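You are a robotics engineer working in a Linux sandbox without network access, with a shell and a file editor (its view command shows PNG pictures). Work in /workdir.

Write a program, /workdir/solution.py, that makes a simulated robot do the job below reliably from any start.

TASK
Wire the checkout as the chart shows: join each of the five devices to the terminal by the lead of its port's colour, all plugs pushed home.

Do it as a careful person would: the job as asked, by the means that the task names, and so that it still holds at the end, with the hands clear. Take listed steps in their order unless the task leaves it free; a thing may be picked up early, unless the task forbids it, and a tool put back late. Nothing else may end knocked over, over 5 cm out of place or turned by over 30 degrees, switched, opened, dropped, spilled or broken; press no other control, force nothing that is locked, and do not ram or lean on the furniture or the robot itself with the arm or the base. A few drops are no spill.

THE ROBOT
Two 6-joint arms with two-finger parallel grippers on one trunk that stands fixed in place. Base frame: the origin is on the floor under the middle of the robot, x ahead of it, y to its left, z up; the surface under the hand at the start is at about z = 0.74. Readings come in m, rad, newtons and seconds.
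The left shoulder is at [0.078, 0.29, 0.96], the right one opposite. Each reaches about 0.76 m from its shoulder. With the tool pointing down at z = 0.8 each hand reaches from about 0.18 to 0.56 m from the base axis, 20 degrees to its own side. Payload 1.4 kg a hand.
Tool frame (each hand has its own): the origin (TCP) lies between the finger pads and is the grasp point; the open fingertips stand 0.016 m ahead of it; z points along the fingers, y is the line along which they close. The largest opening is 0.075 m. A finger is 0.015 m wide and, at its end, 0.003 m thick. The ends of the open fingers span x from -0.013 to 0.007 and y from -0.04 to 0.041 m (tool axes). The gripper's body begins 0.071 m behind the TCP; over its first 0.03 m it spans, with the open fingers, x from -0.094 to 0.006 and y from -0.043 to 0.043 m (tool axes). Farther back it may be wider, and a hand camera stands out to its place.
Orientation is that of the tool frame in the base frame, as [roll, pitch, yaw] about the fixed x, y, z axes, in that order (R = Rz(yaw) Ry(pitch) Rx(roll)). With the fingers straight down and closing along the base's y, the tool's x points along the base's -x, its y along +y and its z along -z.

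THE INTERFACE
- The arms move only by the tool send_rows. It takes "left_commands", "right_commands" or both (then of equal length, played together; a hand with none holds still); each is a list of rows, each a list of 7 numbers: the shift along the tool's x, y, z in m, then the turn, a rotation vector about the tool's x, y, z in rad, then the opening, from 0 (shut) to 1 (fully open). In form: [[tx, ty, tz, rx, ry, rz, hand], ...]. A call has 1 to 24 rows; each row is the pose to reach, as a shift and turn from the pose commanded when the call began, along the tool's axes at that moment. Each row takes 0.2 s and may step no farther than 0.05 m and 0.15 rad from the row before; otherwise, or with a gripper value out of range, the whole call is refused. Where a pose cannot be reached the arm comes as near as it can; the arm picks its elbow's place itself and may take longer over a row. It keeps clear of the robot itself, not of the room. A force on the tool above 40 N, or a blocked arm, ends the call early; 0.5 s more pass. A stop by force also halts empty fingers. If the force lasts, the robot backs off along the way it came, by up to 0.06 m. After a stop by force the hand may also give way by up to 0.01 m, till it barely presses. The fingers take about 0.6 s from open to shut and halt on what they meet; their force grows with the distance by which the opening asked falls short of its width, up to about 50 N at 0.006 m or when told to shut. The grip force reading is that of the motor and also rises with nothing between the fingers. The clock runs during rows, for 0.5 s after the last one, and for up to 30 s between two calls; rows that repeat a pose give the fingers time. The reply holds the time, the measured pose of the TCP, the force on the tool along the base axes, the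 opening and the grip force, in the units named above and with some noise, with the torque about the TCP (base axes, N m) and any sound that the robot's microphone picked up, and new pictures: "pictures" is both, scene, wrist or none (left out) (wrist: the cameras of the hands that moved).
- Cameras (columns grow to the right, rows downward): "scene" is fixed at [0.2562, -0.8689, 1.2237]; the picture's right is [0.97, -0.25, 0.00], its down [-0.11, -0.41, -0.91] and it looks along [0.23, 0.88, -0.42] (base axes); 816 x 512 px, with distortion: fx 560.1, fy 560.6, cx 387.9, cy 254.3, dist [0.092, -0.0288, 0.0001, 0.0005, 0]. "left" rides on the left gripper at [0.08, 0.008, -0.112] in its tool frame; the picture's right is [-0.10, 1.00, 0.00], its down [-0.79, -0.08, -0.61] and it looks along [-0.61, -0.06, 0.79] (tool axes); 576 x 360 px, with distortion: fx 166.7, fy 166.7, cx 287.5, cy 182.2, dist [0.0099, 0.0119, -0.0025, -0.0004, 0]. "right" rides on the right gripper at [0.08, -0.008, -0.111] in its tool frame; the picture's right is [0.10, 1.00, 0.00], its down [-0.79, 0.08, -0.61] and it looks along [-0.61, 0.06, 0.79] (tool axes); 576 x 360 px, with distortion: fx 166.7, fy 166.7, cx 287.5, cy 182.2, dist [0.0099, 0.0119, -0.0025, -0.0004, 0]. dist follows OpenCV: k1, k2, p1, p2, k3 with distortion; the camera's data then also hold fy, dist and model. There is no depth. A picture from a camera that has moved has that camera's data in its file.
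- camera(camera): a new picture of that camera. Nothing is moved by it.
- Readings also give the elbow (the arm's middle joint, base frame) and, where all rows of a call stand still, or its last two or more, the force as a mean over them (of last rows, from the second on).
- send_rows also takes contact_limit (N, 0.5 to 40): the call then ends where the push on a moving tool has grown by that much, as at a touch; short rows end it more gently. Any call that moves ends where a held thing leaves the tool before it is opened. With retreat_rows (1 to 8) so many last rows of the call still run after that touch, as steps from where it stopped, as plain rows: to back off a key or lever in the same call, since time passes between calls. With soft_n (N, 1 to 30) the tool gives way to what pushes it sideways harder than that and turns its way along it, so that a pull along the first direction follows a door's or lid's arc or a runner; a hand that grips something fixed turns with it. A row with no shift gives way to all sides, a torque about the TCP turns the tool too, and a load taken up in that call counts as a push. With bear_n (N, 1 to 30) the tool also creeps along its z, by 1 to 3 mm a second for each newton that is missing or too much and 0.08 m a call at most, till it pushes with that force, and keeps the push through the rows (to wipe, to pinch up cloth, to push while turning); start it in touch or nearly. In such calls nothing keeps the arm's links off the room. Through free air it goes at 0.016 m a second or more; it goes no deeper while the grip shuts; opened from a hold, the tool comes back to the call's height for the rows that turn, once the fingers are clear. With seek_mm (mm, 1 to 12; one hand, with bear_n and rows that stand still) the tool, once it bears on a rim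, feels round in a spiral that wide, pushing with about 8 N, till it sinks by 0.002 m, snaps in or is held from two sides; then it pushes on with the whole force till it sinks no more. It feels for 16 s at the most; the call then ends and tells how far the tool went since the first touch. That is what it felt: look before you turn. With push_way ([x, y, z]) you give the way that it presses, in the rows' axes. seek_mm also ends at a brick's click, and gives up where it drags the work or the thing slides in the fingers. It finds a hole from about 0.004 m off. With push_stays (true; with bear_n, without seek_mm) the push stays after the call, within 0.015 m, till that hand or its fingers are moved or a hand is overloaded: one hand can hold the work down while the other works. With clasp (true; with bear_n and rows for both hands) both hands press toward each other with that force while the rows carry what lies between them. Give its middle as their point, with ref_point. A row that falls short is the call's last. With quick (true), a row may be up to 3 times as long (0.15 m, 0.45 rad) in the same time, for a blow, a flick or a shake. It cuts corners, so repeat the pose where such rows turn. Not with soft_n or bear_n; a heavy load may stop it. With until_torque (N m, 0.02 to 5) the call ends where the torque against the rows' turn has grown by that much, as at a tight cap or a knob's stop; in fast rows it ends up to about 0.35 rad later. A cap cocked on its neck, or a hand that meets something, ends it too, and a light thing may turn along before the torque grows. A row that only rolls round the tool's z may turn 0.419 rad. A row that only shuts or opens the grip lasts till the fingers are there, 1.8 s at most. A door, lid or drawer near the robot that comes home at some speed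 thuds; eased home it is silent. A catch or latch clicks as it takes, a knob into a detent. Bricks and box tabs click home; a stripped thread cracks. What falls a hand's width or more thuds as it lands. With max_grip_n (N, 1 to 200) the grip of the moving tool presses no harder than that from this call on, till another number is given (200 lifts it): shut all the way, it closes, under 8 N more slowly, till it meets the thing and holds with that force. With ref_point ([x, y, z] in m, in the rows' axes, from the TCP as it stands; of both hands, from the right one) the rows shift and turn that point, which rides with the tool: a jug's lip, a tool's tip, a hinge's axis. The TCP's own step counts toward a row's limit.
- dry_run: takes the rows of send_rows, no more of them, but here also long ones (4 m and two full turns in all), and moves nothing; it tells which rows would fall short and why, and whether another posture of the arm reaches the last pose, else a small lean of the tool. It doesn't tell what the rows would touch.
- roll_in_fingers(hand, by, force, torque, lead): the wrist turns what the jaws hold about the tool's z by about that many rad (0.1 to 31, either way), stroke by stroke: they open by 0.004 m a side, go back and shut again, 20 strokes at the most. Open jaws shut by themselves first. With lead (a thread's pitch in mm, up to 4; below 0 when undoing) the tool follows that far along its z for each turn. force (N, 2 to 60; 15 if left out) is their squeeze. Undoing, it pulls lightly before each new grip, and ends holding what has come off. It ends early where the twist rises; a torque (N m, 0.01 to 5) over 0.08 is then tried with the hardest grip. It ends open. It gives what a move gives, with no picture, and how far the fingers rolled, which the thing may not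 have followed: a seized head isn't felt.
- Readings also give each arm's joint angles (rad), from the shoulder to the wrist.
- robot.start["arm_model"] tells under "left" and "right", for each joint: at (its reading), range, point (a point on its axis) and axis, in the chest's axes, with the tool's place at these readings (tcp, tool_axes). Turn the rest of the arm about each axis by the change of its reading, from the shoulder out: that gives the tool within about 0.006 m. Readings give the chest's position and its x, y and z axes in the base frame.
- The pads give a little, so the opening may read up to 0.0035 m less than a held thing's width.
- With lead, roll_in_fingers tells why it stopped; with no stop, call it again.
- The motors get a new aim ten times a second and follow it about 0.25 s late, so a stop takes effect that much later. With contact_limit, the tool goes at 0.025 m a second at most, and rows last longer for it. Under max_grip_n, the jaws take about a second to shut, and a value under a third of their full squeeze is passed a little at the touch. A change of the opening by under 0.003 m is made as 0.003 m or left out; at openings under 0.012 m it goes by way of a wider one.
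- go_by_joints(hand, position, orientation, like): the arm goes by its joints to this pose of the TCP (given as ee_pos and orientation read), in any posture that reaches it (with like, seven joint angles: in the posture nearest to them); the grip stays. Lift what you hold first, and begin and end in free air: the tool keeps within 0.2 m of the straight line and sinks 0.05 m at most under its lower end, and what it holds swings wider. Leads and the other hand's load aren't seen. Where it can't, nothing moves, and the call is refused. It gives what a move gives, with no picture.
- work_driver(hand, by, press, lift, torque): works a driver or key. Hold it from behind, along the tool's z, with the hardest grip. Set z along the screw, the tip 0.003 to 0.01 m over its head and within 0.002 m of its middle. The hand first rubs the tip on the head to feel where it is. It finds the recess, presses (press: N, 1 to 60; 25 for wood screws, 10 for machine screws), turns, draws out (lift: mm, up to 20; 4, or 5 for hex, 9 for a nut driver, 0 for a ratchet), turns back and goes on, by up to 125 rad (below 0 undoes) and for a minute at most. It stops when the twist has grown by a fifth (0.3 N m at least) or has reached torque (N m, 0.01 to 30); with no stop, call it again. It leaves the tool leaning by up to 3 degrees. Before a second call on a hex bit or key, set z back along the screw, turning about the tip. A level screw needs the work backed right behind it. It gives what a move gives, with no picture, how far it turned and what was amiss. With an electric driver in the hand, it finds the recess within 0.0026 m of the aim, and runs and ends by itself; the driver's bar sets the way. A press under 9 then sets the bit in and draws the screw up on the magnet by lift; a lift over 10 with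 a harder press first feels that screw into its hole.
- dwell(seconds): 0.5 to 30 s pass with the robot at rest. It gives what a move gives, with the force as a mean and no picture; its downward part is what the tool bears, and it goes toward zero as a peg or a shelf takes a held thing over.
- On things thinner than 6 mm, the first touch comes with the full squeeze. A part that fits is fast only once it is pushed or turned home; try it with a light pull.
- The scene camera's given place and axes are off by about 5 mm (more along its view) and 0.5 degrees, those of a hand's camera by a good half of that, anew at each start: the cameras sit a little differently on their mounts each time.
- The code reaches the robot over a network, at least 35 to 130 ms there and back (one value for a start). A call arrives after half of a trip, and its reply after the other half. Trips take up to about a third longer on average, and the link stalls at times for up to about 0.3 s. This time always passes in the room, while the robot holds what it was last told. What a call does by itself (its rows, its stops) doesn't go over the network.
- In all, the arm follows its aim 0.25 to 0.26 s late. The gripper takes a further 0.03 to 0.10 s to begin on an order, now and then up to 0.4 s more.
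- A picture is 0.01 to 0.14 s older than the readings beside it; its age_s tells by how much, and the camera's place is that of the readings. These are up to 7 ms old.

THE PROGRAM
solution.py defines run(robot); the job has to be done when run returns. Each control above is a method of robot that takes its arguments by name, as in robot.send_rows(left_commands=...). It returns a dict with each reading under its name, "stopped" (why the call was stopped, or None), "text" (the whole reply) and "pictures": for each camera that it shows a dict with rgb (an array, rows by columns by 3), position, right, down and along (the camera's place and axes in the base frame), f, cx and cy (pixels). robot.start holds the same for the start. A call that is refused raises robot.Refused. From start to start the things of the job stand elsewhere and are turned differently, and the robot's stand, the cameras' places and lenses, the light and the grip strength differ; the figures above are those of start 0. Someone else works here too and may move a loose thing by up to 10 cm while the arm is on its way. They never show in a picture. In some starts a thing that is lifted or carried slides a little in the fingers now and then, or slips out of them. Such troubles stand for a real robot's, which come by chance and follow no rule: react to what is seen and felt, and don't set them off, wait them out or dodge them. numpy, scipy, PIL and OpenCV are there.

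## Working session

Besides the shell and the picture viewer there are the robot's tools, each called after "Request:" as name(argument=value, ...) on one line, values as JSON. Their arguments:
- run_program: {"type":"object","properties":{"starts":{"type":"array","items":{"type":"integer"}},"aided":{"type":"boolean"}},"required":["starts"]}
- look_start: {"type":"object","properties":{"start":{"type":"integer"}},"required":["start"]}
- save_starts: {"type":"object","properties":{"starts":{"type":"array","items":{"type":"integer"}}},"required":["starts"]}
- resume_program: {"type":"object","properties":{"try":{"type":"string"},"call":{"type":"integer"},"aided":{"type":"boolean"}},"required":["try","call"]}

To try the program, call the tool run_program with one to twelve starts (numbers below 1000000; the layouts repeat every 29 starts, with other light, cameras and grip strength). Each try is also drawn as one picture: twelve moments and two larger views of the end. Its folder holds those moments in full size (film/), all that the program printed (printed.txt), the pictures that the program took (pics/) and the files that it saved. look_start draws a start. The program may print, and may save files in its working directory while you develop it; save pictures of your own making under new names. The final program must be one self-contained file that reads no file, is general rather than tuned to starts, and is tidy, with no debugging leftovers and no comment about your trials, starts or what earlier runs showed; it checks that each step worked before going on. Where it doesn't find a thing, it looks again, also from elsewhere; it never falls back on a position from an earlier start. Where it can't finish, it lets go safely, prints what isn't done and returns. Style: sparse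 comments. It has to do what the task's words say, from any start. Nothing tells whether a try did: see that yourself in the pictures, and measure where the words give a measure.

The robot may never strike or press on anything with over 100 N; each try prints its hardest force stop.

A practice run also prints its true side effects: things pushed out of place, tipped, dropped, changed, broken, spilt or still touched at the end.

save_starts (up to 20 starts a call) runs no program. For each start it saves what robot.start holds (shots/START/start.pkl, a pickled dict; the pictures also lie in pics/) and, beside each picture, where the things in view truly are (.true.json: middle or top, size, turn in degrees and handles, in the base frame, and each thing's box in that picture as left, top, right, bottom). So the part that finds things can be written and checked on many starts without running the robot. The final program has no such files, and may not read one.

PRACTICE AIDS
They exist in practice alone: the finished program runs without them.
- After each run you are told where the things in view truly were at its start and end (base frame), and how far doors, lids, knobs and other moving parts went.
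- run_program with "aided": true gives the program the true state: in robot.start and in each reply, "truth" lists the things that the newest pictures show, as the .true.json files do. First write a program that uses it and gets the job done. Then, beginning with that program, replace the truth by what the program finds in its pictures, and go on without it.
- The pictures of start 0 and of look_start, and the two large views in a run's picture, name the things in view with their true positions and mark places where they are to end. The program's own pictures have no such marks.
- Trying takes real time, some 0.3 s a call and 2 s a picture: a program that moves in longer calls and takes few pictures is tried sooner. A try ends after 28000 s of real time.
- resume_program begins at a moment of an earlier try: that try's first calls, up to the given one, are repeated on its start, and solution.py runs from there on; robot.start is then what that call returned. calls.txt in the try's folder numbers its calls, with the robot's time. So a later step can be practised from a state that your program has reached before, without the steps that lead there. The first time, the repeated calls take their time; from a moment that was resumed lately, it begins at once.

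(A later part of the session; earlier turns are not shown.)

```bash
cd /workdir; cat src/a_arm.py
```

```text
"""Wire the checkout: plug each lead into the two ports of its colour.

The port plates serve as landmarks. Every wrist picture refines the place of the
row of ports and the errors of the arms, so that plug and port are measured in one frame.
"""
import cv2
import numpy as np
from scipy import ndimage, special
from scipy.spatial.transform import Rotation

UP = np.array([0.0, 0.0, 1.0])
TABLE = 0.74
PORT_Z = TABLE + 0.034
COLOURS = ("red", "blue", "green", "yellow", "white")
PLATE = (0.014, 0.012)
HOLE = {"red": (0.003, 0.003), "blue": (0.0062, 0.0046), "green": (0.0065, 0.0027),
        "yellow": (0.0065, 0.0027), "white": (0.0021, 0.0021)}
LABEL = 0.018
# The room between the last port on the left and the wall.
WALL = 0.198
COUNTER_RGB = np.array([107.0, 130.0, 120.0])
GOOD_PLATE = (0.84, 0.68)

ROUND_PINS = ("red", "white")
# Half sizes of a plug's body, and the length of the metal in front of it.
BODY = np.array([0.0148, 0.0088, 0.0078])
ROUNDING = 0.002
# The height at which a lying plug's middle shows; its shaded underside does not.
LEVEL = TABLE + BODY[2] + 0.0013
PIN = {"red": 0.010, "blue": 0.014, "green": 0.010, "yellow": 0.010, "white": 0.015}
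FULL_TINT = {"red": 0.5, "blue": 0.25, "green": 0.16, "yellow": 0.35, "white": 0.2}
# How far a plug may differ from where it is expected: shifts and turns in its own axes.
LYING = np.array([0.01, 0.01, 1e-5, 1e-3, 1e-3, 0.2])
GRIPPED = np.array([0.002, 0.004, 1e-5, 1e-3, 1e-3, 0.01])
CARRIED = np.array([0.0003, 0.0003, 0.0003, 1e-3, 1e-3, 1e-3])
ASKEW = np.array([0.004, 0.003, 0.003, 0.02, 0.2, 0.02])
SEATED = np.array([0.004, 0.001, 0.0005, 0.01, 0.01, 0.02])
CELL = 0.004

# The fingers' tilt, and how far behind a plug's middle they hold it to keep clear of the device.
PLUGGING = (((0.6, 0.0), (0.72, 0.0)), ((0.45, 0.006),), ((0.28, 0.014),))
OPEN = 0.032
HAND = np.array([(x, y * side, z) for side in (-1, 1) for x, y, z in (
    (-0.011, 0.019, 0.016), (0.005, 0.019, 0.016), (-0.027, 0.022, -0.01), (-0.047, 0.025, -0.032),
    (-0.094, 0.043, -0.06))])
HEEL = np.array([-0.035, 0.0, -0.05])
DEVICE_TOP = TABLE + 0.085
CARRY_Z = PORT_Z + 0.026

JOINTS = [0, 1, 3, 4, 5, 6]
TRUNK_CORNER = np.array([0.16, 0.44, 0.84])
STIFFNESS = np.array([80.0, 80.0, 80.0, 10.0, 10.0, 10.0])
DRAG = np.array([0.004, 0.013, 0.009, 0.008, 0.005, 0.005])
# Expected errors of an arm: joint offsets, sag, play, and the camera's turn and shift on its mount.
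ARM_MEAN = np.r_[np.zeros(7), 0.001, np.zeros(16)]
ARM_SPREAD = np.r_[[0.02] * 3, [0.05] * 3, 1e-4, 0.0005, 0.0005, 0.004, 0.01, 0.01,
                   [0.003] * 6, [0.004] * 3, [0.003] * 3]
SLACK = np.array([0.001, 0.001, 0.0015, 0.002, 0.003, 0.003])


class Trouble(Exception):
    """A step did not work."""


class Missed(Trouble):
    """A plug was not got hold of."""


class Stuck(Missed):
    """A plug cannot be got at where it lies."""


def turn(vector):
    return cv2.Rodrigues(np.asarray(vector, float))[0]


def turn_between(start, end):
    return Rotation.from_matrix(end @ start.T).as_rotvec()


def heading(yaw):
    return np.array([np.cos(yaw), np.sin(yaw), 0.0])


def wrap(angle):
    return (angle + np.pi) % (2 * np.pi) - np.pi


def hand_axes(yaw, tilt):
    """Fingers down, leaning forward by tilt, with the camera behind them."""
    return turn(yaw * UP) @ turn([0, -tilt, 0]) @ np.diag([-1.0, 1.0, -1.0])


class Arm:
    def __init__(self, robot, name):
        self.robot, self.name = robot, name
        start = robot.start
        model = start["arm_model"][name]
        self.side = 1 if name == "left" else -1
        self.chest = np.array(start["chest position"])
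        self.rest, self.limits, self.axes, self.pivots = (
            np.array(model[key], float)[JOINTS] for key in ("at", "range", "axis", "point"))
        self.axes /= np.linalg.norm(self.axes, axis=1, keepdims=True)
        self.tcp = np.array(model["tcp"])
        self.tool = Rotation.from_matrix(np.array(model["tool_axes"]).T).as_matrix()
        self.shoulder = self.chest + self.pivots[0]
        self.errors = ARM_MEAN.copy()
        self.slack, self.heard = np.zeros(6), set()
        self.wall, self.adrift = None, 0
        self.q, self.play = self.rest.copy(), np.zeros(6)
        self.read(start)
        self.command = self.q.copy()
        self.grip = min(1.0, self.opening / 0.075)
        p, R = self.chain(self.q)[:2]
        picture = start["pictures"][name]
        axes = np.array([picture[key] for key in ("right", "down", "along")]).T
        self.mount = R.T @ (picture["position"] - p), Rotation.from_matrix(R.T @ axes).as_matrix()

    def chain(self, q):
        """The tool's place and axes, and the joints' axes and pivots."""
        R, t = np.eye(3), self.chest
        axes, pivots = np.empty((6, 3)), np.empty((6, 3))
        for j in range(6):
            axes[j], pivots[j] = R @ self.axes[j], R @ self.pivots[j] + t
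            R = R @ turn(self.axes[j] * (q[j] - self.rest[j]))
            t = pivots[j] - R @ self.pivots[j]
        return R @ self.tcp + t, R @ self.tool, axes, pivots

    def jacobian(self, q, point):
        axes, pivots = self.chain(q)[2:]
        return np.vstack([np.cross(axes, point - pivots).T, axes.T])

    def solve(self, p, R, seed=None):
        """Joint angles for a pose, and by how much they miss it."""
        if seed is None:
            swing = -np.arctan2(*(p - 0.2 * R[:, 2] - self.shoulder)[1::-1])
            seed = [swing, 0.6, 1.8, 0.2, 1.57, wrap(swing + np.arctan2(-R[0, 1], R[1, 1]))]
        q = np.array(seed, float)
        for _ in range(40):
            at, now, axes, pivots = self.chain(q)
            miss = np.r_[p - at, turn_between(now, R)]
            if np.abs(miss).max() < 1e-6:
                break
            J = np.vstack([np.cross(axes, at - pivots).T, axes.T])
            step = np.linalg.solve(J.T @ J + 1e-5 * np.eye(6), J.T @ miss)
            q = np.clip(q + step / max(1.0, np.abs(step).max() / 0.3), *self.limits.T)
        return q, np.linalg.norm(miss)

    def nearby(self, p, R, seed):
        """Joint angles for a pose, close to the given ones."""
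        q, miss = self.solve(p, R, seed)
        if miss > 0.01 or q[2] < 0.4 or np.abs(q - seed).max() > 0.9:
            raise Trouble(f"the {self.name} arm cannot reach that far")
        return q

    def ease(self, p, R):
        """How far a pose is from the joints' limits, full stretch, the trunk and the wall; below 0 if out of reach."""
        if np.linalg.norm(p - 0.2 * R[:, 2] - self.shoulder) > 0.6:
            return -1.0
        q, miss = self.solve(p, R)
        gaps = []
        if self.wall is not None:
            normal, place = self.wall
            hand = p + np.vstack([HAND, self.mount[0]]) @ R.T
            gaps = [place - (self.chain(q)[3][2:] @ normal).max() - 0.055, place - (hand @ normal).max() - 0.02]
        q = q - self.errors[:6]
        p, R = self.chain(q)[:2]
        for part, trunk, shoulder in ((self.mount[0], 0.033, 0.1), (HEEL, 0.07, 0.18)):
            point = p + R @ part
            gaps += [np.linalg.norm(np.maximum(np.abs(point) - TRUNK_CORNER, 0)) - trunk,
                     np.linalg.norm((point - self.shoulder)[:2]) - shoulder]
        return min((q - self.limits[:, 0]).min() - 0.06, (self.limits[:, 1] - q).min() - 0.06,
                   (q[2] - 0.6) / 2, 20 * min(gaps)) - 10 * miss

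    def read(self, reply):
        name = self.name
        R = Rotation.from_euler("xyz", reply[name + "_orientation"]).as_matrix()
        q = self.solve(np.array(reply[name + "_ee_pos"]), R, np.array(reply[name + "_joint angles"])[JOINTS])[0]
        self.play = np.clip(self.play - (q - self.q) / 0.003, -1, 1)
        self.q = q
        self.opening = reply[name + "_opening"]
        self.force = np.array(reply[name + "_force"])
        p, R, axes, pivots = self.chain(q)
        links = [(pivots[1] + pivots[2]) / 2, (pivots[2] + pivots[3]) / 2, pivots[4], p - 0.11 * R[:, 2]]
        weight = sum(np.sum(np.cross(centre - pivots, -load * UP) * axes, 1) * (np.arange(6) <= last)
                     for centre, load, last in zip(links, (14, 10, 8, 9), (1, 2, 3, 5)))
        self.terms = np.hstack([np.eye(6), np.diag(weight), np.diag(self.play)])

    def angles(self):
        return self.q + self.terms @ self.errors[:18] + self.slack

    def pose(self):
        return self.chain(self.angles())[:2]

    def camera(self, angles):
        p, R = self.chain(angles)[:2]
        axes = R @ self.mount[1] @ turn(self.errors[18:21])
        return p + R @ self.mount[0] + axes @ self.errors[21:], axes

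    def send(self, commands, **options):
        """Play joint commands as rows."""
        p, R = self.chain(self.command)[:2]
        rows = []
        for q in commands:
            to, axes = self.chain(q)[:2]
            rows.append([float(x) for x in (*R.T @ (to - p), *R.T @ turn_between(R, axes), self.grip)])
        try:
            reply = self.robot.send_rows(**{self.name + "_commands": rows}, **options)
        except self.robot.Refused as refusal:
            raise Trouble(f"a move was refused: {refusal}")
        self.read(reply)
        self.command = np.array(commands[-1])
        if reply["stopped"]:
            self.command, self.adrift = self.q.copy(), 2
        self.heard |= {sound for sound in ("snap", "pop") if sound in reply["text"].partition("heard")[2]}
        return reply

    def move(self, p, R, step=0.035):
        """Go along a straight line."""
        q = self.angles()
        lag = np.clip(self.command - self.q, -0.03, 0.03) + self.q - q
        start, axes = self.pose()
        swing = turn_between(axes, R)
        count = int(max(np.linalg.norm(p - start) / step, np.linalg.norm(swing) / (3 * step))) + 1
        commands = []
        for share in np.arange(1, count + 1) / count:
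            q = self.nearby(start + share * (p - start), turn(share * swing) @ axes, q)
            commands.append(q + lag)
        self.play_out(commands)
        # After a stop the commanded pose is known only roughly; in free air it lies just ahead of the arm.
        if self.adrift and count > 1:
            self.command, self.adrift = self.q - self.play * DRAG, self.adrift - 1

    def spaced(self, commands):
        """Commands with as many more between them as the rows' limits ask for."""
        rows, last = [], self.command
        for q in commands:
            (a, A), (b, B) = self.chain(last)[:2], self.chain(q)[:2]
            parts = 1 + int(max(np.linalg.norm(b - a) / 0.042, np.linalg.norm(turn_between(A, B)) / 0.125,
                                np.abs(q - last).max() / 0.25))
            rows += [last + (q - last) * (i + 1) / parts for i in range(parts)]
            last = q
        return rows

    def play_out(self, commands):
        rows = self.spaced(commands)
        for i in range(0, len(rows), 24):
            reply = self.send(rows[i:i + 24])
            if reply["stopped"]:
                raise Trouble(f"the {self.name} arm was stopped: {reply['stopped']}")
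        if not self.adrift and self.strain() > 0.035:
            self.relax()
            raise Trouble(f"the {self.name} arm fell short")

    def strain(self):
        return np.linalg.norm(self.chain(self.command)[0] - self.chain(self.q)[0])

    def relax(self):
        self.send(self.spaced([self.q])[:24])

    def shift(self, p, R, gain=0.85):
        """One small correction toward a pose."""
        q = self.angles()
        self.play_out([self.command + gain * (self.nearby(p, R, q) - q)])

    def lower(self, p, R):
        """Come down to a pose from just above it, in steps that correct the drift. Gives the miss."""
        for gap in (0.02, 0.013, 0.007, 0.003, 0, 0, 0, 0, 0):
            miss = self.pose()[0] - p
            if np.linalg.norm(miss) < 0.002 or self.strain() > 0.022 and not self.adrift:
                break
            if miss[2] > gap or not gap:
                self.shift(p + gap * UP, R)
        return self.pose()[0] - p

    def pulse(self, point, force, travel=0.0):
        """Push at a point by the joints' springs. The force rises and falls again within one call."""
        lag = self.jacobian(self.angles(), point)[:3].T @ force / STIFFNESS
        low, high = (self.q + travel + share * lag for share in (2.5 / np.linalg.norm(force), 1))
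        self.send(self.spaced([low, (low + high) / 2, high, high, high, (low + high) / 2, low])[:24])

    def set_grip(self, width):
        self.grip = width / 0.075
        self.play_out([self.q] * 3)

    def picture(self):
        return View(self, self.send([self.command], pictures="wrist")["pictures"][self.name])
```

```bash
cd /workdir; cat src/b_view.py
```

```text
def tint(rgb, colour):
    """How strongly white-balanced pixels show a colour; about 0 on the table and on dark things."""
    r, g, b = rgb[..., 0], rgb[..., 1], rgb[..., 2]
    if colour == "red":
        return np.minimum(r - 1.1 * g, r - 2.4 * g + 1.3 * b)
    if colour == "green":
        return g - 1.12 * np.maximum(1.1 * r, b)
    if colour == "blue":
        return b - 1.1 * np.maximum(r, g)
    if colour == "yellow":
        return np.minimum(np.minimum(r, g) - 1.3 * b, 4 * (g - 0.63 * r))
    return np.minimum(3 * (r - 0.83 * g), 3 * np.minimum(g, b) - 2 * r)


def colour_of(patch):
    rgb = patch.mean((0, 1))
    strength = [tint(rgb, colour) / (rgb.max() + 10) for colour in COLOURS[:4]]
    return COLOURS[int(np.argmax(strength))] if max(strength) > 0.12 else "white"


def peak(score):
    """Row, column and value of a map's inner maximum, to a fraction of a cell."""
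    i, j = np.unravel_index(score.argmax(), score.shape)
    if not (0 < i < score.shape[0] - 1 and 0 < j < score.shape[1] - 1):
        return 0, 0, 0
    di, dj = (0.5 * (a - c) / (a - 2 * b + c - 1e-12) for a, b, c in (score[i - 1:i + 2, j], score[i, j - 1:j + 2]))
    return i + di, j + dj, score[i, j]


class View:
    """A wrist picture, with the arm's state at that time and the landmarks measured in it."""

    def __init__(self, arm, picture):
        self.arm, self.q, self.terms, self.opening = arm, arm.q, arm.terms, arm.opening
        self.focal = np.array([picture["f"], picture.get("fy", picture["f"])])
        self.centre = np.array([picture["cx"], picture["cy"]])
        self.dist = np.array(picture.get("dist", np.zeros(5)), float)
        self.rgb = np.asarray(picture["rgb"], np.float32)
        self.slack = np.zeros(6)
        self.marks = []
        self.place()

    def place(self):
        angles = self.q + self.terms @ self.arm.errors[:18] + self.slack
        self.tcp, self.tool, self.axes, self.pivots = self.arm.chain(angles)
        self.eye, self.R = self.arm.camera(angles)

    def project(self, points):
        x = (points - self.eye) @ self.R
        a, b = (np.clip(x[..., i] / np.maximum(x[..., 2], 1e-3), -4, 4) for i in (0, 1))
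        k1, k2, p1, p2, k3 = self.dist
        r2 = a * a + b * b
        near = np.minimum(r2, 4.5)
        gain = 1 + near * (k1 + near * (k2 + near * k3))
        return self.centre + self.focal * np.stack([a * gain + 2 * p1 * a * b + p2 * (r2 + 2 * a * a),
                                                    b * gain + p1 * (r2 + 2 * b * b) + 2 * p2 * a * b], -1)

    def rays(self, pixels):
        flat = ((np.reshape(pixels, (-1, 1, 2)) - self.centre) / self.focal).astype(float)
        flat = cv2.undistortPoints(flat, np.eye(3), self.dist)[:, 0]
        return np.c_[flat, np.ones(len(flat))] @ self.R.T

    def on_level(self, pixels, z):
        rays = self.rays(pixels)
        return self.eye + rays * ((z - self.eye[2]) / np.minimum(rays[:, 2:], -1e-3))

    def sees(self, points):
        """Whether points are in the picture and clear of the gripper."""
        pixels = self.project(points)
        inside = np.all((pixels > 2) & (pixels < np.array(self.rgb.shape[1::-1]) - 3), -1)
        across, below = np.moveaxis(pixels - self.project(self.tcp + 0.016 * self.tool[:, 2]), -1, 0)
        across = across + 0.1 * self.arm.side * below
        hidden = (below > -8) & (np.abs(across) < 8 + 600 * self.opening + np.minimum(0.75 * below, 75))
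        return inside & ~hidden

    def sample(self, points, image=None):
        pixels = self.project(points).astype(np.float32)
        return cv2.remap(self.rgb if image is None else image, pixels[..., 0], pixels[..., 1],
                         cv2.INTER_LINEAR, borderMode=cv2.BORDER_REPLICATE)

    def upright(self, middle, along, width, height, cell=0.0005):
        """Points of an upright patch, given its half sizes."""
        y, z = (np.arange(-round(half / cell), round(half / cell) + 1) * cell for half in (width, height))
        return middle + y[None, :, None] * along + z[:, None, None] * UP

    def grain(self, point, along):
        """The size of a pixel on an upright face at a point, sideways and upward."""
        here, *others = self.project(point + 0.001 * np.array([0 * UP, along, UP]))
        return 0.001 * np.linalg.norm(np.linalg.pinv((others - here).T), axis=1)

    def patches(self):
        """Coloured patches of a plate's size with a dull middle, as (colour, pixel, point at the ports' height)."""
        found = []
        for colour in COLOURS[:4]:
            strength = tint(self.rgb, colour)
            mask = ndimage.gaussian_filter(strength / (self.rgb.max(2) + 15), 0.7) > 0.11
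            for outline in cv2.findContours(mask.astype(np.uint8), cv2.RETR_EXTERNAL, cv2.CHAIN_APPROX_NONE)[0]:
                m = cv2.moments(outline)
                if m["m00"] < 20 or m["m00"] < 0.82 * cv2.contourArea(cv2.convexHull(outline)):
                    continue
                pixel = np.array([m["m10"], m["m01"]]) / m["m00"]
                point = self.on_level(pixel, PORT_Z)[0]
                area = 4 * np.prod(PLATE / self.grain(point, self.tool[:, 1]))
                x, y, w, h = cv2.boundingRect(outline)
                middle = cv2.getRectSubPix(strength, (1, 1), tuple(pixel))[0, 0]
                dull = middle < 0.8 * np.percentile(strength[y:y + h, x:x + w], 90)
                if dull and 0.25 < m["m00"] / area < 1.8 and np.linalg.norm(point - self.eye) < 0.7:
                    found.append((colour, pixel, point))
        return found

    def plate(self, middle, along, colour, reach):
        """Fit a blurred plate with its hole near a point. Gives its middle and the share of the patch explained."""
        points = self.upright(middle, along, 0.017 + reach, 0.014 + reach)
        patch = self.sample(points)
        if colour != "white":
            patch = patch - 0.8 * patch.mean(2, keepdims=True)
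        y, z = np.meshgrid(np.arange(-34, 35) * 0.0005, np.arange(-28, 29) * 0.0005)
        blur = 1.27 * self.grain(middle, along)

        def box(half):
            return np.prod([special.erf((x + h) / s) - special.erf((x - h) / s)
                            for x, h, s in zip((y, z), half, blur)], 0) / 4

        basis, mix = np.linalg.qr(np.stack([np.ones_like(y), box(PLATE), box(HOLE[colour])], -1).reshape(-1, 3))
        basis = basis.T.reshape(3, *y.shape).astype(np.float32)
        parts = np.array([[cv2.matchTemplate(channel, shape, cv2.TM_CCORR) for channel in cv2.split(patch)]
                          for shape in basis])
        total = cv2.matchTemplate((patch ** 2).sum(2), np.ones(y.shape, np.float32), cv2.TM_CCORR)
        i, j, score = peak((parts[1:] ** 2).sum((0, 1)) / (total - (parts[0] ** 2).sum(0) + 1e4))
        _, plate, hole = np.linalg.solve(mix, parts[:, :, int(i + 0.5), int(j + 0.5)])
        if plate @ hole > 0 or colour == "white" and plate.sum() < 0:
            score = 0
        return middle + (j * 0.0005 - reach) * along + (i * 0.0005 - reach) * UP, score

    def label(self, middle, along, reach=0.0):
        return self.sample(self.upright(middle, along, 0.016 + reach, 0.008 + reach)).mean(2)


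class Port:
    def __init__(self, colour):
        self.colour = colour
        self.label, self.label_grain = None, np.inf
        self.seen, self.pushes, self.filled = 0, 0, False


class Row:
    """The ports. Their line and places are fitted together with the errors of both arms."""

    def __init__(self, arms):
        self.arms, self.ports, self.views = arms, [], []
        self.yaw, self.distance, self.places = 0.0, 0.5, np.zeros(0)

    @property
    def inward(self):
        return heading(self.yaw)

    @property
    def along(self):
        return heading(self.yaw + np.pi / 2)

    def point(self, place, depth, z):
        return place * self.along + (self.distance - depth) * self.inward + z * UP

    def spot(self, point):
        """A point's place along the row and its depth in front of the ports."""
        return np.stack([point @ self.along, self.distance - point @ self.inward], -1)

    def place(self, port):
        return self.places[self.ports.index(port)]

    def middle(self, port):
        return self.point(self.place(port), 0, PORT_Z)

    def of_colour(self, colour):
        return sorted((port for port in self.ports if port.colour == colour), key=self.place)

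    def free(self, colour):
        return [port for port in self.of_colour(colour) if not port.filled]

    def seat(self, port):
        """The plug as it sits in a port when it is home."""
        return Plug(port.colour, self.middle(port) - BODY[0] * self.inward, turn(self.yaw * UP))

    def on_plate(self, view, pixels, colour):
        """Whether pixels look at a plate of that colour, or nearly."""
        rays = view.rays(pixels)
        hits = view.eye + rays * self.spot(view.eye)[1] / np.maximum(rays @ self.inward, 1e-3)[:, None]
        aside = np.min([np.abs(hits @ self.along - self.place(port)) for port in self.of_colour(colour)], 0)
        return (aside < PLATE[0] + 0.002) & (np.abs(hits[:, 2] - PORT_Z) < PLATE[1] + 0.003)

    def begin(self, view):
        """Start the row from the longest line of coloured patches in a view."""
        patches = view.patches()
        points = np.array([patch[2] for patch in patches])
        lines = [np.abs((points - a) @ np.cross(b - a, UP)) < 0.005 * np.linalg.norm(b - a)
                 for a in points for b in points if np.linalg.norm(b - a) > 0.06]
        best = np.flatnonzero(max(lines, key=np.sum, default=[]))
        if len(best) < 4:
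            return False
        normal = np.linalg.svd(points[best, :2] - points[best, :2].mean(0))[2][1]
        self.yaw = np.arctan2(*(normal * np.sign(normal @ (points[best[0]] - view.eye)[:2]))[::-1])
        self.distance = np.mean(points[best] @ self.inward)
        self.ports, self.places = [Port(patches[i][0]) for i in best], points[best] @ self.along
        self.views, view.marks = [view], [(port, 0.0, patches[i][1], 1.0) for port, i in zip(self.ports, best)]
        return True

    def discover(self, view):
        """Add the plates on the row's line that are not known yet."""
        for place in view.eye @ self.along + np.arange(-0.3, 0.3, 0.01):
            point = self.point(place, 0, PORT_Z)
            patch = view.upright(0 * UP, self.along, 0.008, 0.008, 0.004)
            if (np.any(np.abs(self.places - place) < 0.026) or not view.sees(point + 1.8 * patch).all()
                    or view.grain(point, self.along).max() > 0.0028):
                continue
            colour = colour_of(view.sample(point + patch))
            middle, score = view.plate(point, self.along, colour, 0.007)
            if (score > GOOD_PLATE[colour == "white"] and abs(middle[2] - PORT_Z) < 0.004
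                    and colour == colour_of(view.sample(middle + patch))):
                self.ports.append(Port(colour))
                self.places = np.r_[self.places, middle @ self.along]
                view.marks.append((self.ports[-1], 0.0, view.project(middle), 0.5))

    def prune(self):
        """Keep the two best attested ports of each colour. Tells whether all ten are there."""
        keep = [port for colour in COLOURS for port in sorted(self.of_colour(colour), key=lambda p: -p.seen)[:2]
                if port.seen > 1]
        self.places, self.ports = np.array([self.place(port) for port in keep]), keep
        for view in self.views:
            view.marks = [mark for mark in view.marks if mark[0] in keep and mark[3] < 1]
        return len(keep) == 2 * len(COLOURS)

    def match_roughly(self, view):
        """Pair patches with ports by the shift in the picture on which most of them agree."""
        pairs = [(port, pixel, pixel - view.project(self.middle(port)))
                 for colour, pixel, _ in view.patches() for port in self.of_colour(colour)]
        pairs = [pair for pair in pairs if np.linalg.norm(pair[2]) < 50]
        groups = [[other for other in pairs if np.linalg.norm(other[2] - pair[2])
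                   < 3 + 0.2 * np.linalg.norm(other[1] - pair[1])] for pair in pairs]
        best = max(groups, key=lambda g: len({p[0] for p in g}) - 0.02 * np.linalg.norm(g[0][2]), default=[])
        view.marks = [(port, 0.0, pixel, 1.0) for port, pixel, _ in best] if len(best) >= 3 else []

    def measure(self, view, reach):
        """Measure the free plates and the labels above all plates."""
        marks = []
        corners = np.array([y * self.along + z * UP for y in (-0.016, 0.016) for z in (-0.009, 0.009)])
        for port in self.ports:
            middle = self.middle(port)
            grain = view.grain(middle, self.along).max()
            if grain > 0.0036:
                continue
            above, clear = middle + LABEL * UP, view.sees(middle + LABEL * UP + corners).all()
            if port.label is not None and clear and grain < 0.0028:
                z, y, score = peak(cv2.matchTemplate(view.label(above, self.along, reach), port.label,
                                                     cv2.TM_CCOEFF_NORMED))
                if score > 0.72:
                    found = above + (y * 0.0005 - reach) * self.along + (z * 0.0005 - reach) * UP
                    marks.append((port, LABEL, view.project(found), 0.3))
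            if not port.filled and view.sees(middle + corners).all():
                found, score = view.plate(middle, self.along, port.colour, reach)
                if score > GOOD_PLATE[port.colour == "white"]:
                    port.seen += 1
                    marks.append((port, 0.0, view.project(found), 0.25 if score > 0.9 else 0.4))
                    if clear and grain < 0.9 * port.label_grain and np.linalg.norm(found - middle) < 0.001:
                        port.label, port.label_grain = view.label(found + LABEL * UP, self.along), grain
        view.marks = marks + [old for old in view.marks if old[3] >= 1 and all(old[0] is not new[0] for new in marks)]

    def register(self, view, rough=False):
        """Take a view into the fit. Tells whether it showed enough landmarks."""
        self.views.append(view)
        if rough:
            self.match_roughly(view)
            self.adjust(8)
        for reach in (0.007, 0.003):
            self.measure(view, reach)
            if len(view.marks) < 3 and reach > 0.005:
                self.measure(view, 2 * reach)
            self.adjust(3 if rough else 1)
        view.arm.slack = view.slack
        counter = self.point(view.eye @ self.along + np.linspace(-0.25, 0.25, 40)[:, None, None],
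                             np.linspace(0.01, 0.2, 20)[:, None], TABLE)
        if view.sees(counter).sum() > 100:
            colour = np.median(view.sample(counter)[view.sees(counter)], 0)
            view.rgb *= (COUNTER_RGB / colour).astype(np.float32)
        return len({mark[0] for mark in view.marks}) >= 3

    def adjust(self, rounds=2):
        """Robust Gauss-Newton steps; each view has some slack of its own in the joints."""
        for _ in range(rounds):
            values = np.r_[self.arms[0].errors, self.arms[1].errors, self.yaw, self.distance, self.places]
            prior = np.r_[ARM_SPREAD, ARM_SPREAD, np.ones(len(values) - 48)] ** -2
            H = np.diag(prior)
            g = prior * np.r_[np.tile(ARM_MEAN, 2) - values[:48], np.zeros(len(values) - 48)]
            slacks = []
            for view in self.views:
                if not view.marks:
                    continue
                J, S, miss = self.linearise(view, len(values))
                own = SLACK ** -2
                inverse = np.linalg.inv(S.T @ S + np.diag(own))
                free, coupled = inverse @ (S.T @ miss - own * view.slack), inverse @ S.T @ J
                H += J.T @ (J - S @ coupled)
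                g += J.T @ (miss - S @ free)
                slacks.append((view, free, coupled))
            step = np.linalg.solve(H, g)
            values += step
            self.arms[0].errors, self.arms[1].errors = values[:24], values[24:48]
            self.yaw, self.distance, self.places = values[48], values[49], values[50:]
            for view, free, coupled in slacks:
                view.slack = view.slack + free - coupled @ step
            for view in self.views:
                view.place()

    def linearise(self, view, size):
        """A view's weighted misses and their slopes by the shared values and by its slack."""
        ports, height, pixels, spread = map(np.array, zip(*view.marks))
        index = np.array([self.ports.index(port) for port in ports])
        points = self.point(self.places[index, None], 0, PORT_Z + height[:, None])
        at = view.project(points)
        slope = (view.project(points[:, None] + 1e-5 * np.eye(3)) - at[:, None]).transpose(0, 2, 1) / 1e-5
        weight = 1 / np.hypot(spread, 0.4 * np.linalg.norm(pixels - at, axis=1))
        moves = np.zeros((len(index), size, 3))
        joints = -np.cross(view.axes, points[:, None] - view.pivots)
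        first = 24 * self.arms.index(view.arm)
        moves[:, first:first + 18] = view.terms.T @ joints
        moves[:, first + 18:first + 21] = -np.cross(view.R.T, (points - view.eye)[:, None])
        moves[:, first + 21:first + 24] = -view.R.T
        moves[:, 48], moves[:, 49] = np.cross(UP, points), self.inward
        moves[np.arange(len(index)), 50 + index] = self.along
        slope = slope * weight[:, None, None]
        return ((slope @ moves.transpose(0, 2, 1)).reshape(-1, size),
                (slope @ joints.transpose(0, 2, 1)).reshape(-1, 6), ((pixels - at) * weight[:, None]).ravel())
```

```bash
cd /workdir; cat src/c_plug.py
```

```text
class Plug:
    """A plug's body: its middle, and axes that point to the tip, to its left and up."""

    def __init__(self, colour, middle, axes, score=0.0):
        self.colour, self.middle, self.axes, self.score = colour, middle, axes, score

    @property
    def yaw(self):
        return np.arctan2(self.axes[1, 0], self.axes[0, 0])

    @property
    def tip(self):
        return self.middle + self.axes[:, 0] * (BODY[0] + PIN[self.colour])


def box_corners(half):
    return np.array([[x, y, z] for x in (-1, 1) for y in (-1, 1) for z in (-1, 1)]) * half


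def plug_shape(yaw, lean):
    """A lying plug as it shows on a millimetre map of the counter, for a line of sight with that lean."""
    shape = np.zeros((71, 71), np.uint8)
    boot = np.vstack([box_corners([0, half, half]) - [x, 0, 0] for x, half in ((0.015, 0.0042), (0.025, 0.0028))])
    for part in (box_corners(BODY), boot, box_corners([0.005, 0.0018, 0.0018]) - [0.029, 0, 0]):
        part = part @ turn(yaw * UP).T
        flat = (part[:, :2] + part[:, 2:] * lean) * 1000 + 35
        cv2.fillConvexPoly(shape, cv2.convexHull(np.int32(flat * 16)), 255, cv2.LINE_AA, 4)
    return cv2.GaussianBlur(shape.astype(np.float32), (0, 0), 1.2)


def colour_mask(view, colour):
    """From 0 to 1: how surely each pixel belongs to a lead of that colour."""
    rgb = cv2.GaussianBlur(view.rgb, (0, 0), 0.6)
    return np.clip(tint(rgb, colour) / (rgb.max(2) + 25) / FULL_TINT[colour], 0, 1).astype(np.float32)


def find_plugs(view, row, colour):
    """The plugs of a colour that lie on the counter in a view, best first."""
    x, y = np.meshgrid(*(np.arange(-340, 341) * 0.001 + centre for centre in view.eye[:2]))
    ground = np.dstack([x, y, np.full(x.shape, LEVEL)])
    chart = view.sample(ground, colour_mask(view, colour))
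    room = ndimage.gaussian_filter(ndimage.distance_transform_edt(chart > 0.5), 2)
    seated = [row.seat(port).middle for port in row.of_colour(colour) if port.filled]
    plugs = []
    for i, j in np.argwhere((room == ndimage.maximum_filter(room, 21)) & (room > 5) & (room < 18)):
        point = ground[i, j]
        lean = (point - view.eye)[:2] / (view.eye[2] - LEVEL)
        if min(i, j, 680 - i, 680 - j) < 48 or np.linalg.norm(lean) > 1.6 or not view.sees(point):
            continue
        if row.spot(point)[1] < 0.004 or any(
                np.linalg.norm(view.on_level(view.project(at), LEVEL)[0] - point) < 0.012 for at in seated):
            continue
        window = chart[i - 47:i + 48, j - 47:j + 48]
        score, (dj, di), yaw = max(
            (*cv2.minMaxLoc(cv2.matchTemplate(window, plug_shape(yaw, lean), cv2.TM_CCOEFF_NORMED))[1::2], yaw)
            for yaw in np.arange(-np.pi, np.pi, np.pi / 18))
        plug = Plug(colour, ground[i + di - 12, j + dj - 12], turn(yaw * UP), score)
        if score > 0.6:
            plug = fit_plug(view, row, plug, LYING)
            if plug.score > 0.55 and view.sees(plug.middle + box_corners(BODY) @ plug.axes.T).all():
                plug.score *= score
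                plugs.append(plug)
    plugs.sort(key=lambda plug: -plug.score)
    return [plug for i, plug in enumerate(plugs)
            if all(np.linalg.norm(plug.middle - other.middle) > 0.015 for other in plugs[:i])]


def outline_misses(view, row, plug, smooth, reach):
    """Points of the body's outline, their outward directions in the picture, and where the edge is found."""
    corners = plug.middle + box_corners(BODY - ROUNDING) @ plug.axes.T
    pixels = view.project(corners)
    hull = cv2.convexHull(pixels.astype(np.float32), returnPoints=False)[:, 0]
    points, normals = [], []
    for a, b in zip(hull, np.roll(hull, -1)):
        edge = pixels[b] - pixels[a]
        count = int(np.linalg.norm(edge) / 1.2)
        for share in (np.arange(count) + 0.5) / max(count, 1):
            points.append(corners[a] + share * (corners[b] - corners[a]))
            normals.append(np.array([edge[1], -edge[0]]) / np.linalg.norm(edge))
    points, normals = np.array(points), np.array(normals)
    slope = (view.project(points[:, None] + 1e-5 * np.eye(3)) - view.project(points)[:, None]) / 1e-5
    slope = np.einsum("nij,nj->ni", slope, normals)
    steps = np.arange(-reach - 1.5, reach + 1.6, 0.25)
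    offsets = ROUNDING * np.linalg.norm(slope, axis=1)[:, None] + steps
    at = (view.project(points)[:, None] + offsets[..., None] * normals[:, None]).astype(np.float32)
    across, middle = cv2.remap(smooth, at[..., 0], at[..., 1], cv2.INTER_CUBIC), len(steps) // 2
    inside = across[:, middle - 12:middle - 7].mean(1)
    contrast = inside - across[:, middle + 8:middle + 13].mean(1)
    if plug.colour != "white":
        contrast -= 0.8 * contrast.mean(1, keepdims=True)
    contrast /= np.linalg.norm(contrast, axis=1, keepdims=True) + 1e-6
    fall = -ndimage.gaussian_filter1d(np.einsum("nij,nj->ni", across, contrast), 2.5, order=1)
    top = fall[:, 6:-6].argmax(1) + 6
    before, height, after = (fall[np.arange(len(top)), top + k] for k in (-1, 0, 1))
    miss = steps[top] + 0.125 * (before - after) / np.minimum(before - 2 * height + after, -1e-6)
    clear = ~row.on_plate(view, at[:, middle], plug.colour)
    sharp = np.clip(height / max(np.percentile(height, 50), 1.0), 0, 1) * (height >= np.maximum(before, after))
    sharp *= tint(inside, plug.colour) > 0.2 * FULL_TINT[plug.colour] * (inside.max(1) + 25)
    return points[clear], slope[clear], miss[clear], (sharp * (sharp > 0.3))[clear]


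def fit_plug(view, row, plug, spread):
    """Fit the body's outline. Spread says how far it may shift and turn in its own axes; the score is the share met."""
    smooth = cv2.GaussianBlur(view.rgb, (0, 0), 0.5)
    fitted, change = plug, np.zeros(6)
    for reach in (4, 3, 2, 1.5, 1.5):
        points, slope, miss, sharp = outline_misses(view, row, fitted, smooth, reach)
        J = np.c_[slope @ plug.axes, np.cross(points - fitted.middle, slope) @ plug.axes]
        step = np.zeros(6)
        for _ in range(3):
            weight = (sharp / 0.5) ** 2 / (1 + ((miss - J @ step) / (0.3 * reach)) ** 2)
            step = np.linalg.solve((J.T * weight) @ J + np.diag(spread ** -2), J.T @ (weight * miss) - change / spread ** 2)
        change += step
        fitted = Plug(plug.colour, plug.middle + plug.axes @ change[:3], plug.axes @ turn(change[3:]),
                      np.sum((sharp > 0) & (np.abs(miss - J @ step) < 0.8)) / max(len(miss), 20))
    return fitted


def best_fit(view, row, plug, spread, shifts):
    return max((fit_plug(view, row, Plug(plug.colour, plug.middle + plug.axes @ shift, plug.axes), spread)
                for shift in shifts), key=lambda fitted: fitted.score)


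class Counter:
    """What was last seen in front of the row: the loose plugs, and a map of the leads and the free room."""

    def __init__(self, row):
        self.row = row
        self.plugs = {colour: [] for colour in COLOURS}
        places = np.arange(row.places.min() - 0.25, row.places.max() + 0.25, CELL)
        self.spots = np.dstack(np.meshgrid(places, np.arange(0, 0.33, CELL)))
        self.owner = np.full(self.spots.shape[:2], "", object)
        self.hints = dict.fromkeys(COLOURS, np.array([row.places.mean(), 0.12]))

    def missing(self, colour):
        return len(self.row.free(colour)) - len(self.plugs[colour])

    def update(self, view):
        reach = 1.3 * (view.eye[2] - TABLE)
        points = self.row.point(self.spots[..., :1], self.spots[..., 1:], TABLE + 0.003)
        seen = view.sees(points) & (np.linalg.norm((points - view.eye)[..., :2], axis=-1) < reach)
        rgb = view.sample(points, cv2.GaussianBlur(view.rgb, (0, 0), 1.0)) / COUNTER_RGB
        bare = (rgb.mean(-1) > 0.45) & (rgb[..., 1] > 0.87 * rgb.max(-1)) & (rgb.min(-1) > 0.85 * rgb.max(-1))
        self.owner[seen] = np.where(bare, "free", "other")[seen]
        for colour in COLOURS:
            self.owner[seen & (view.sample(points, colour_mask(view, colour)) > 0.4)] = colour
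            found = find_plugs(view, self.row, colour)
            old = [plug for plug in self.plugs[colour]
                   if all(np.linalg.norm(plug.middle - new.middle) > 0.02 for new in found)
                   and (np.linalg.norm((plug.middle - view.eye)[:2]) > 0.75 * reach
                        or not view.sees(plug.middle + 1.5 * box_corners(BODY)).all())]
            self.plugs[colour] = (found + old)[:len(self.row.free(colour))]

    def forget(self, colour, hint):
        """The lead has been moved, to about there."""
        self.plugs[colour].clear()
        self.owner[self.owner == colour] = "free"
        self.hints[colour] = hint

    def whereabouts(self, colour):
        cells = self.spots[(self.owner == colour) & (self.spots[..., 1] > 0.04)]
        spot = np.median(cells, 0) if len(cells) > 25 else self.hints[colour]
        return np.array([spot[0], np.clip(spot[1], 0.08, 0.19)])

    def strands(self, colour):
        """Spots and yaws where the bare cable lies in the open, the best ones to pinch first."""
        row, own, room = self.row, self.owner == colour, self.room(colour)
        cells, found = self.spots[own], []
        plugs = [row.spot(plug.middle) for plug in self.plugs[colour]]
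        seats = [[row.place(port), 0] for port in row.of_colour(colour) if port.filled]
        for spot, free in zip(cells[::2], room[own][::2]):
            near = cells[np.linalg.norm(cells - spot, axis=1) < 0.014]
            if len(near) < 5 or spot[1] < 0.05 or free < 0.012:
                continue
            (across, along), axes = np.linalg.eigh(np.cov(near.T))
            to_plug = min((np.linalg.norm(spot - plug) for plug in plugs), default=0.1)
            to_seat = min((np.linalg.norm(spot - seat) for seat in seats), default=0.2)
            if across < 0.3 * along and to_plug > 0.03 and to_seat > 0.09:
                cost = to_plug - to_seat - 3 * min(free, 0.03) - spot[1]
                found.append((cost, near.mean(0), row.yaw + np.arctan2(axes[0, 1], -axes[1, 1])))
        return [strand[1:] for strand in sorted(found, key=lambda strand: strand[0])]

    def room(self, colour):
        """For each cell, how far it is from anything but bare counter and the lead of that colour."""
        own = ndimage.binary_dilation(self.owner == colour, iterations=2)
        return CELL * ndimage.distance_transform_edt(own | (self.owner == "free"))

    def cover(self, colour, spots):
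        """Below 1 where the lead of that colour will lie once it is wired."""
        first, last = map(self.row.place, self.row.of_colour(colour))
        size = [(last - first) / 2 + 0.045, 0.18 - 0.2 * (last - first)]
        return np.linalg.norm((spots - [(first + last) / 2, 0]) / size, 3, axis=-1)
```

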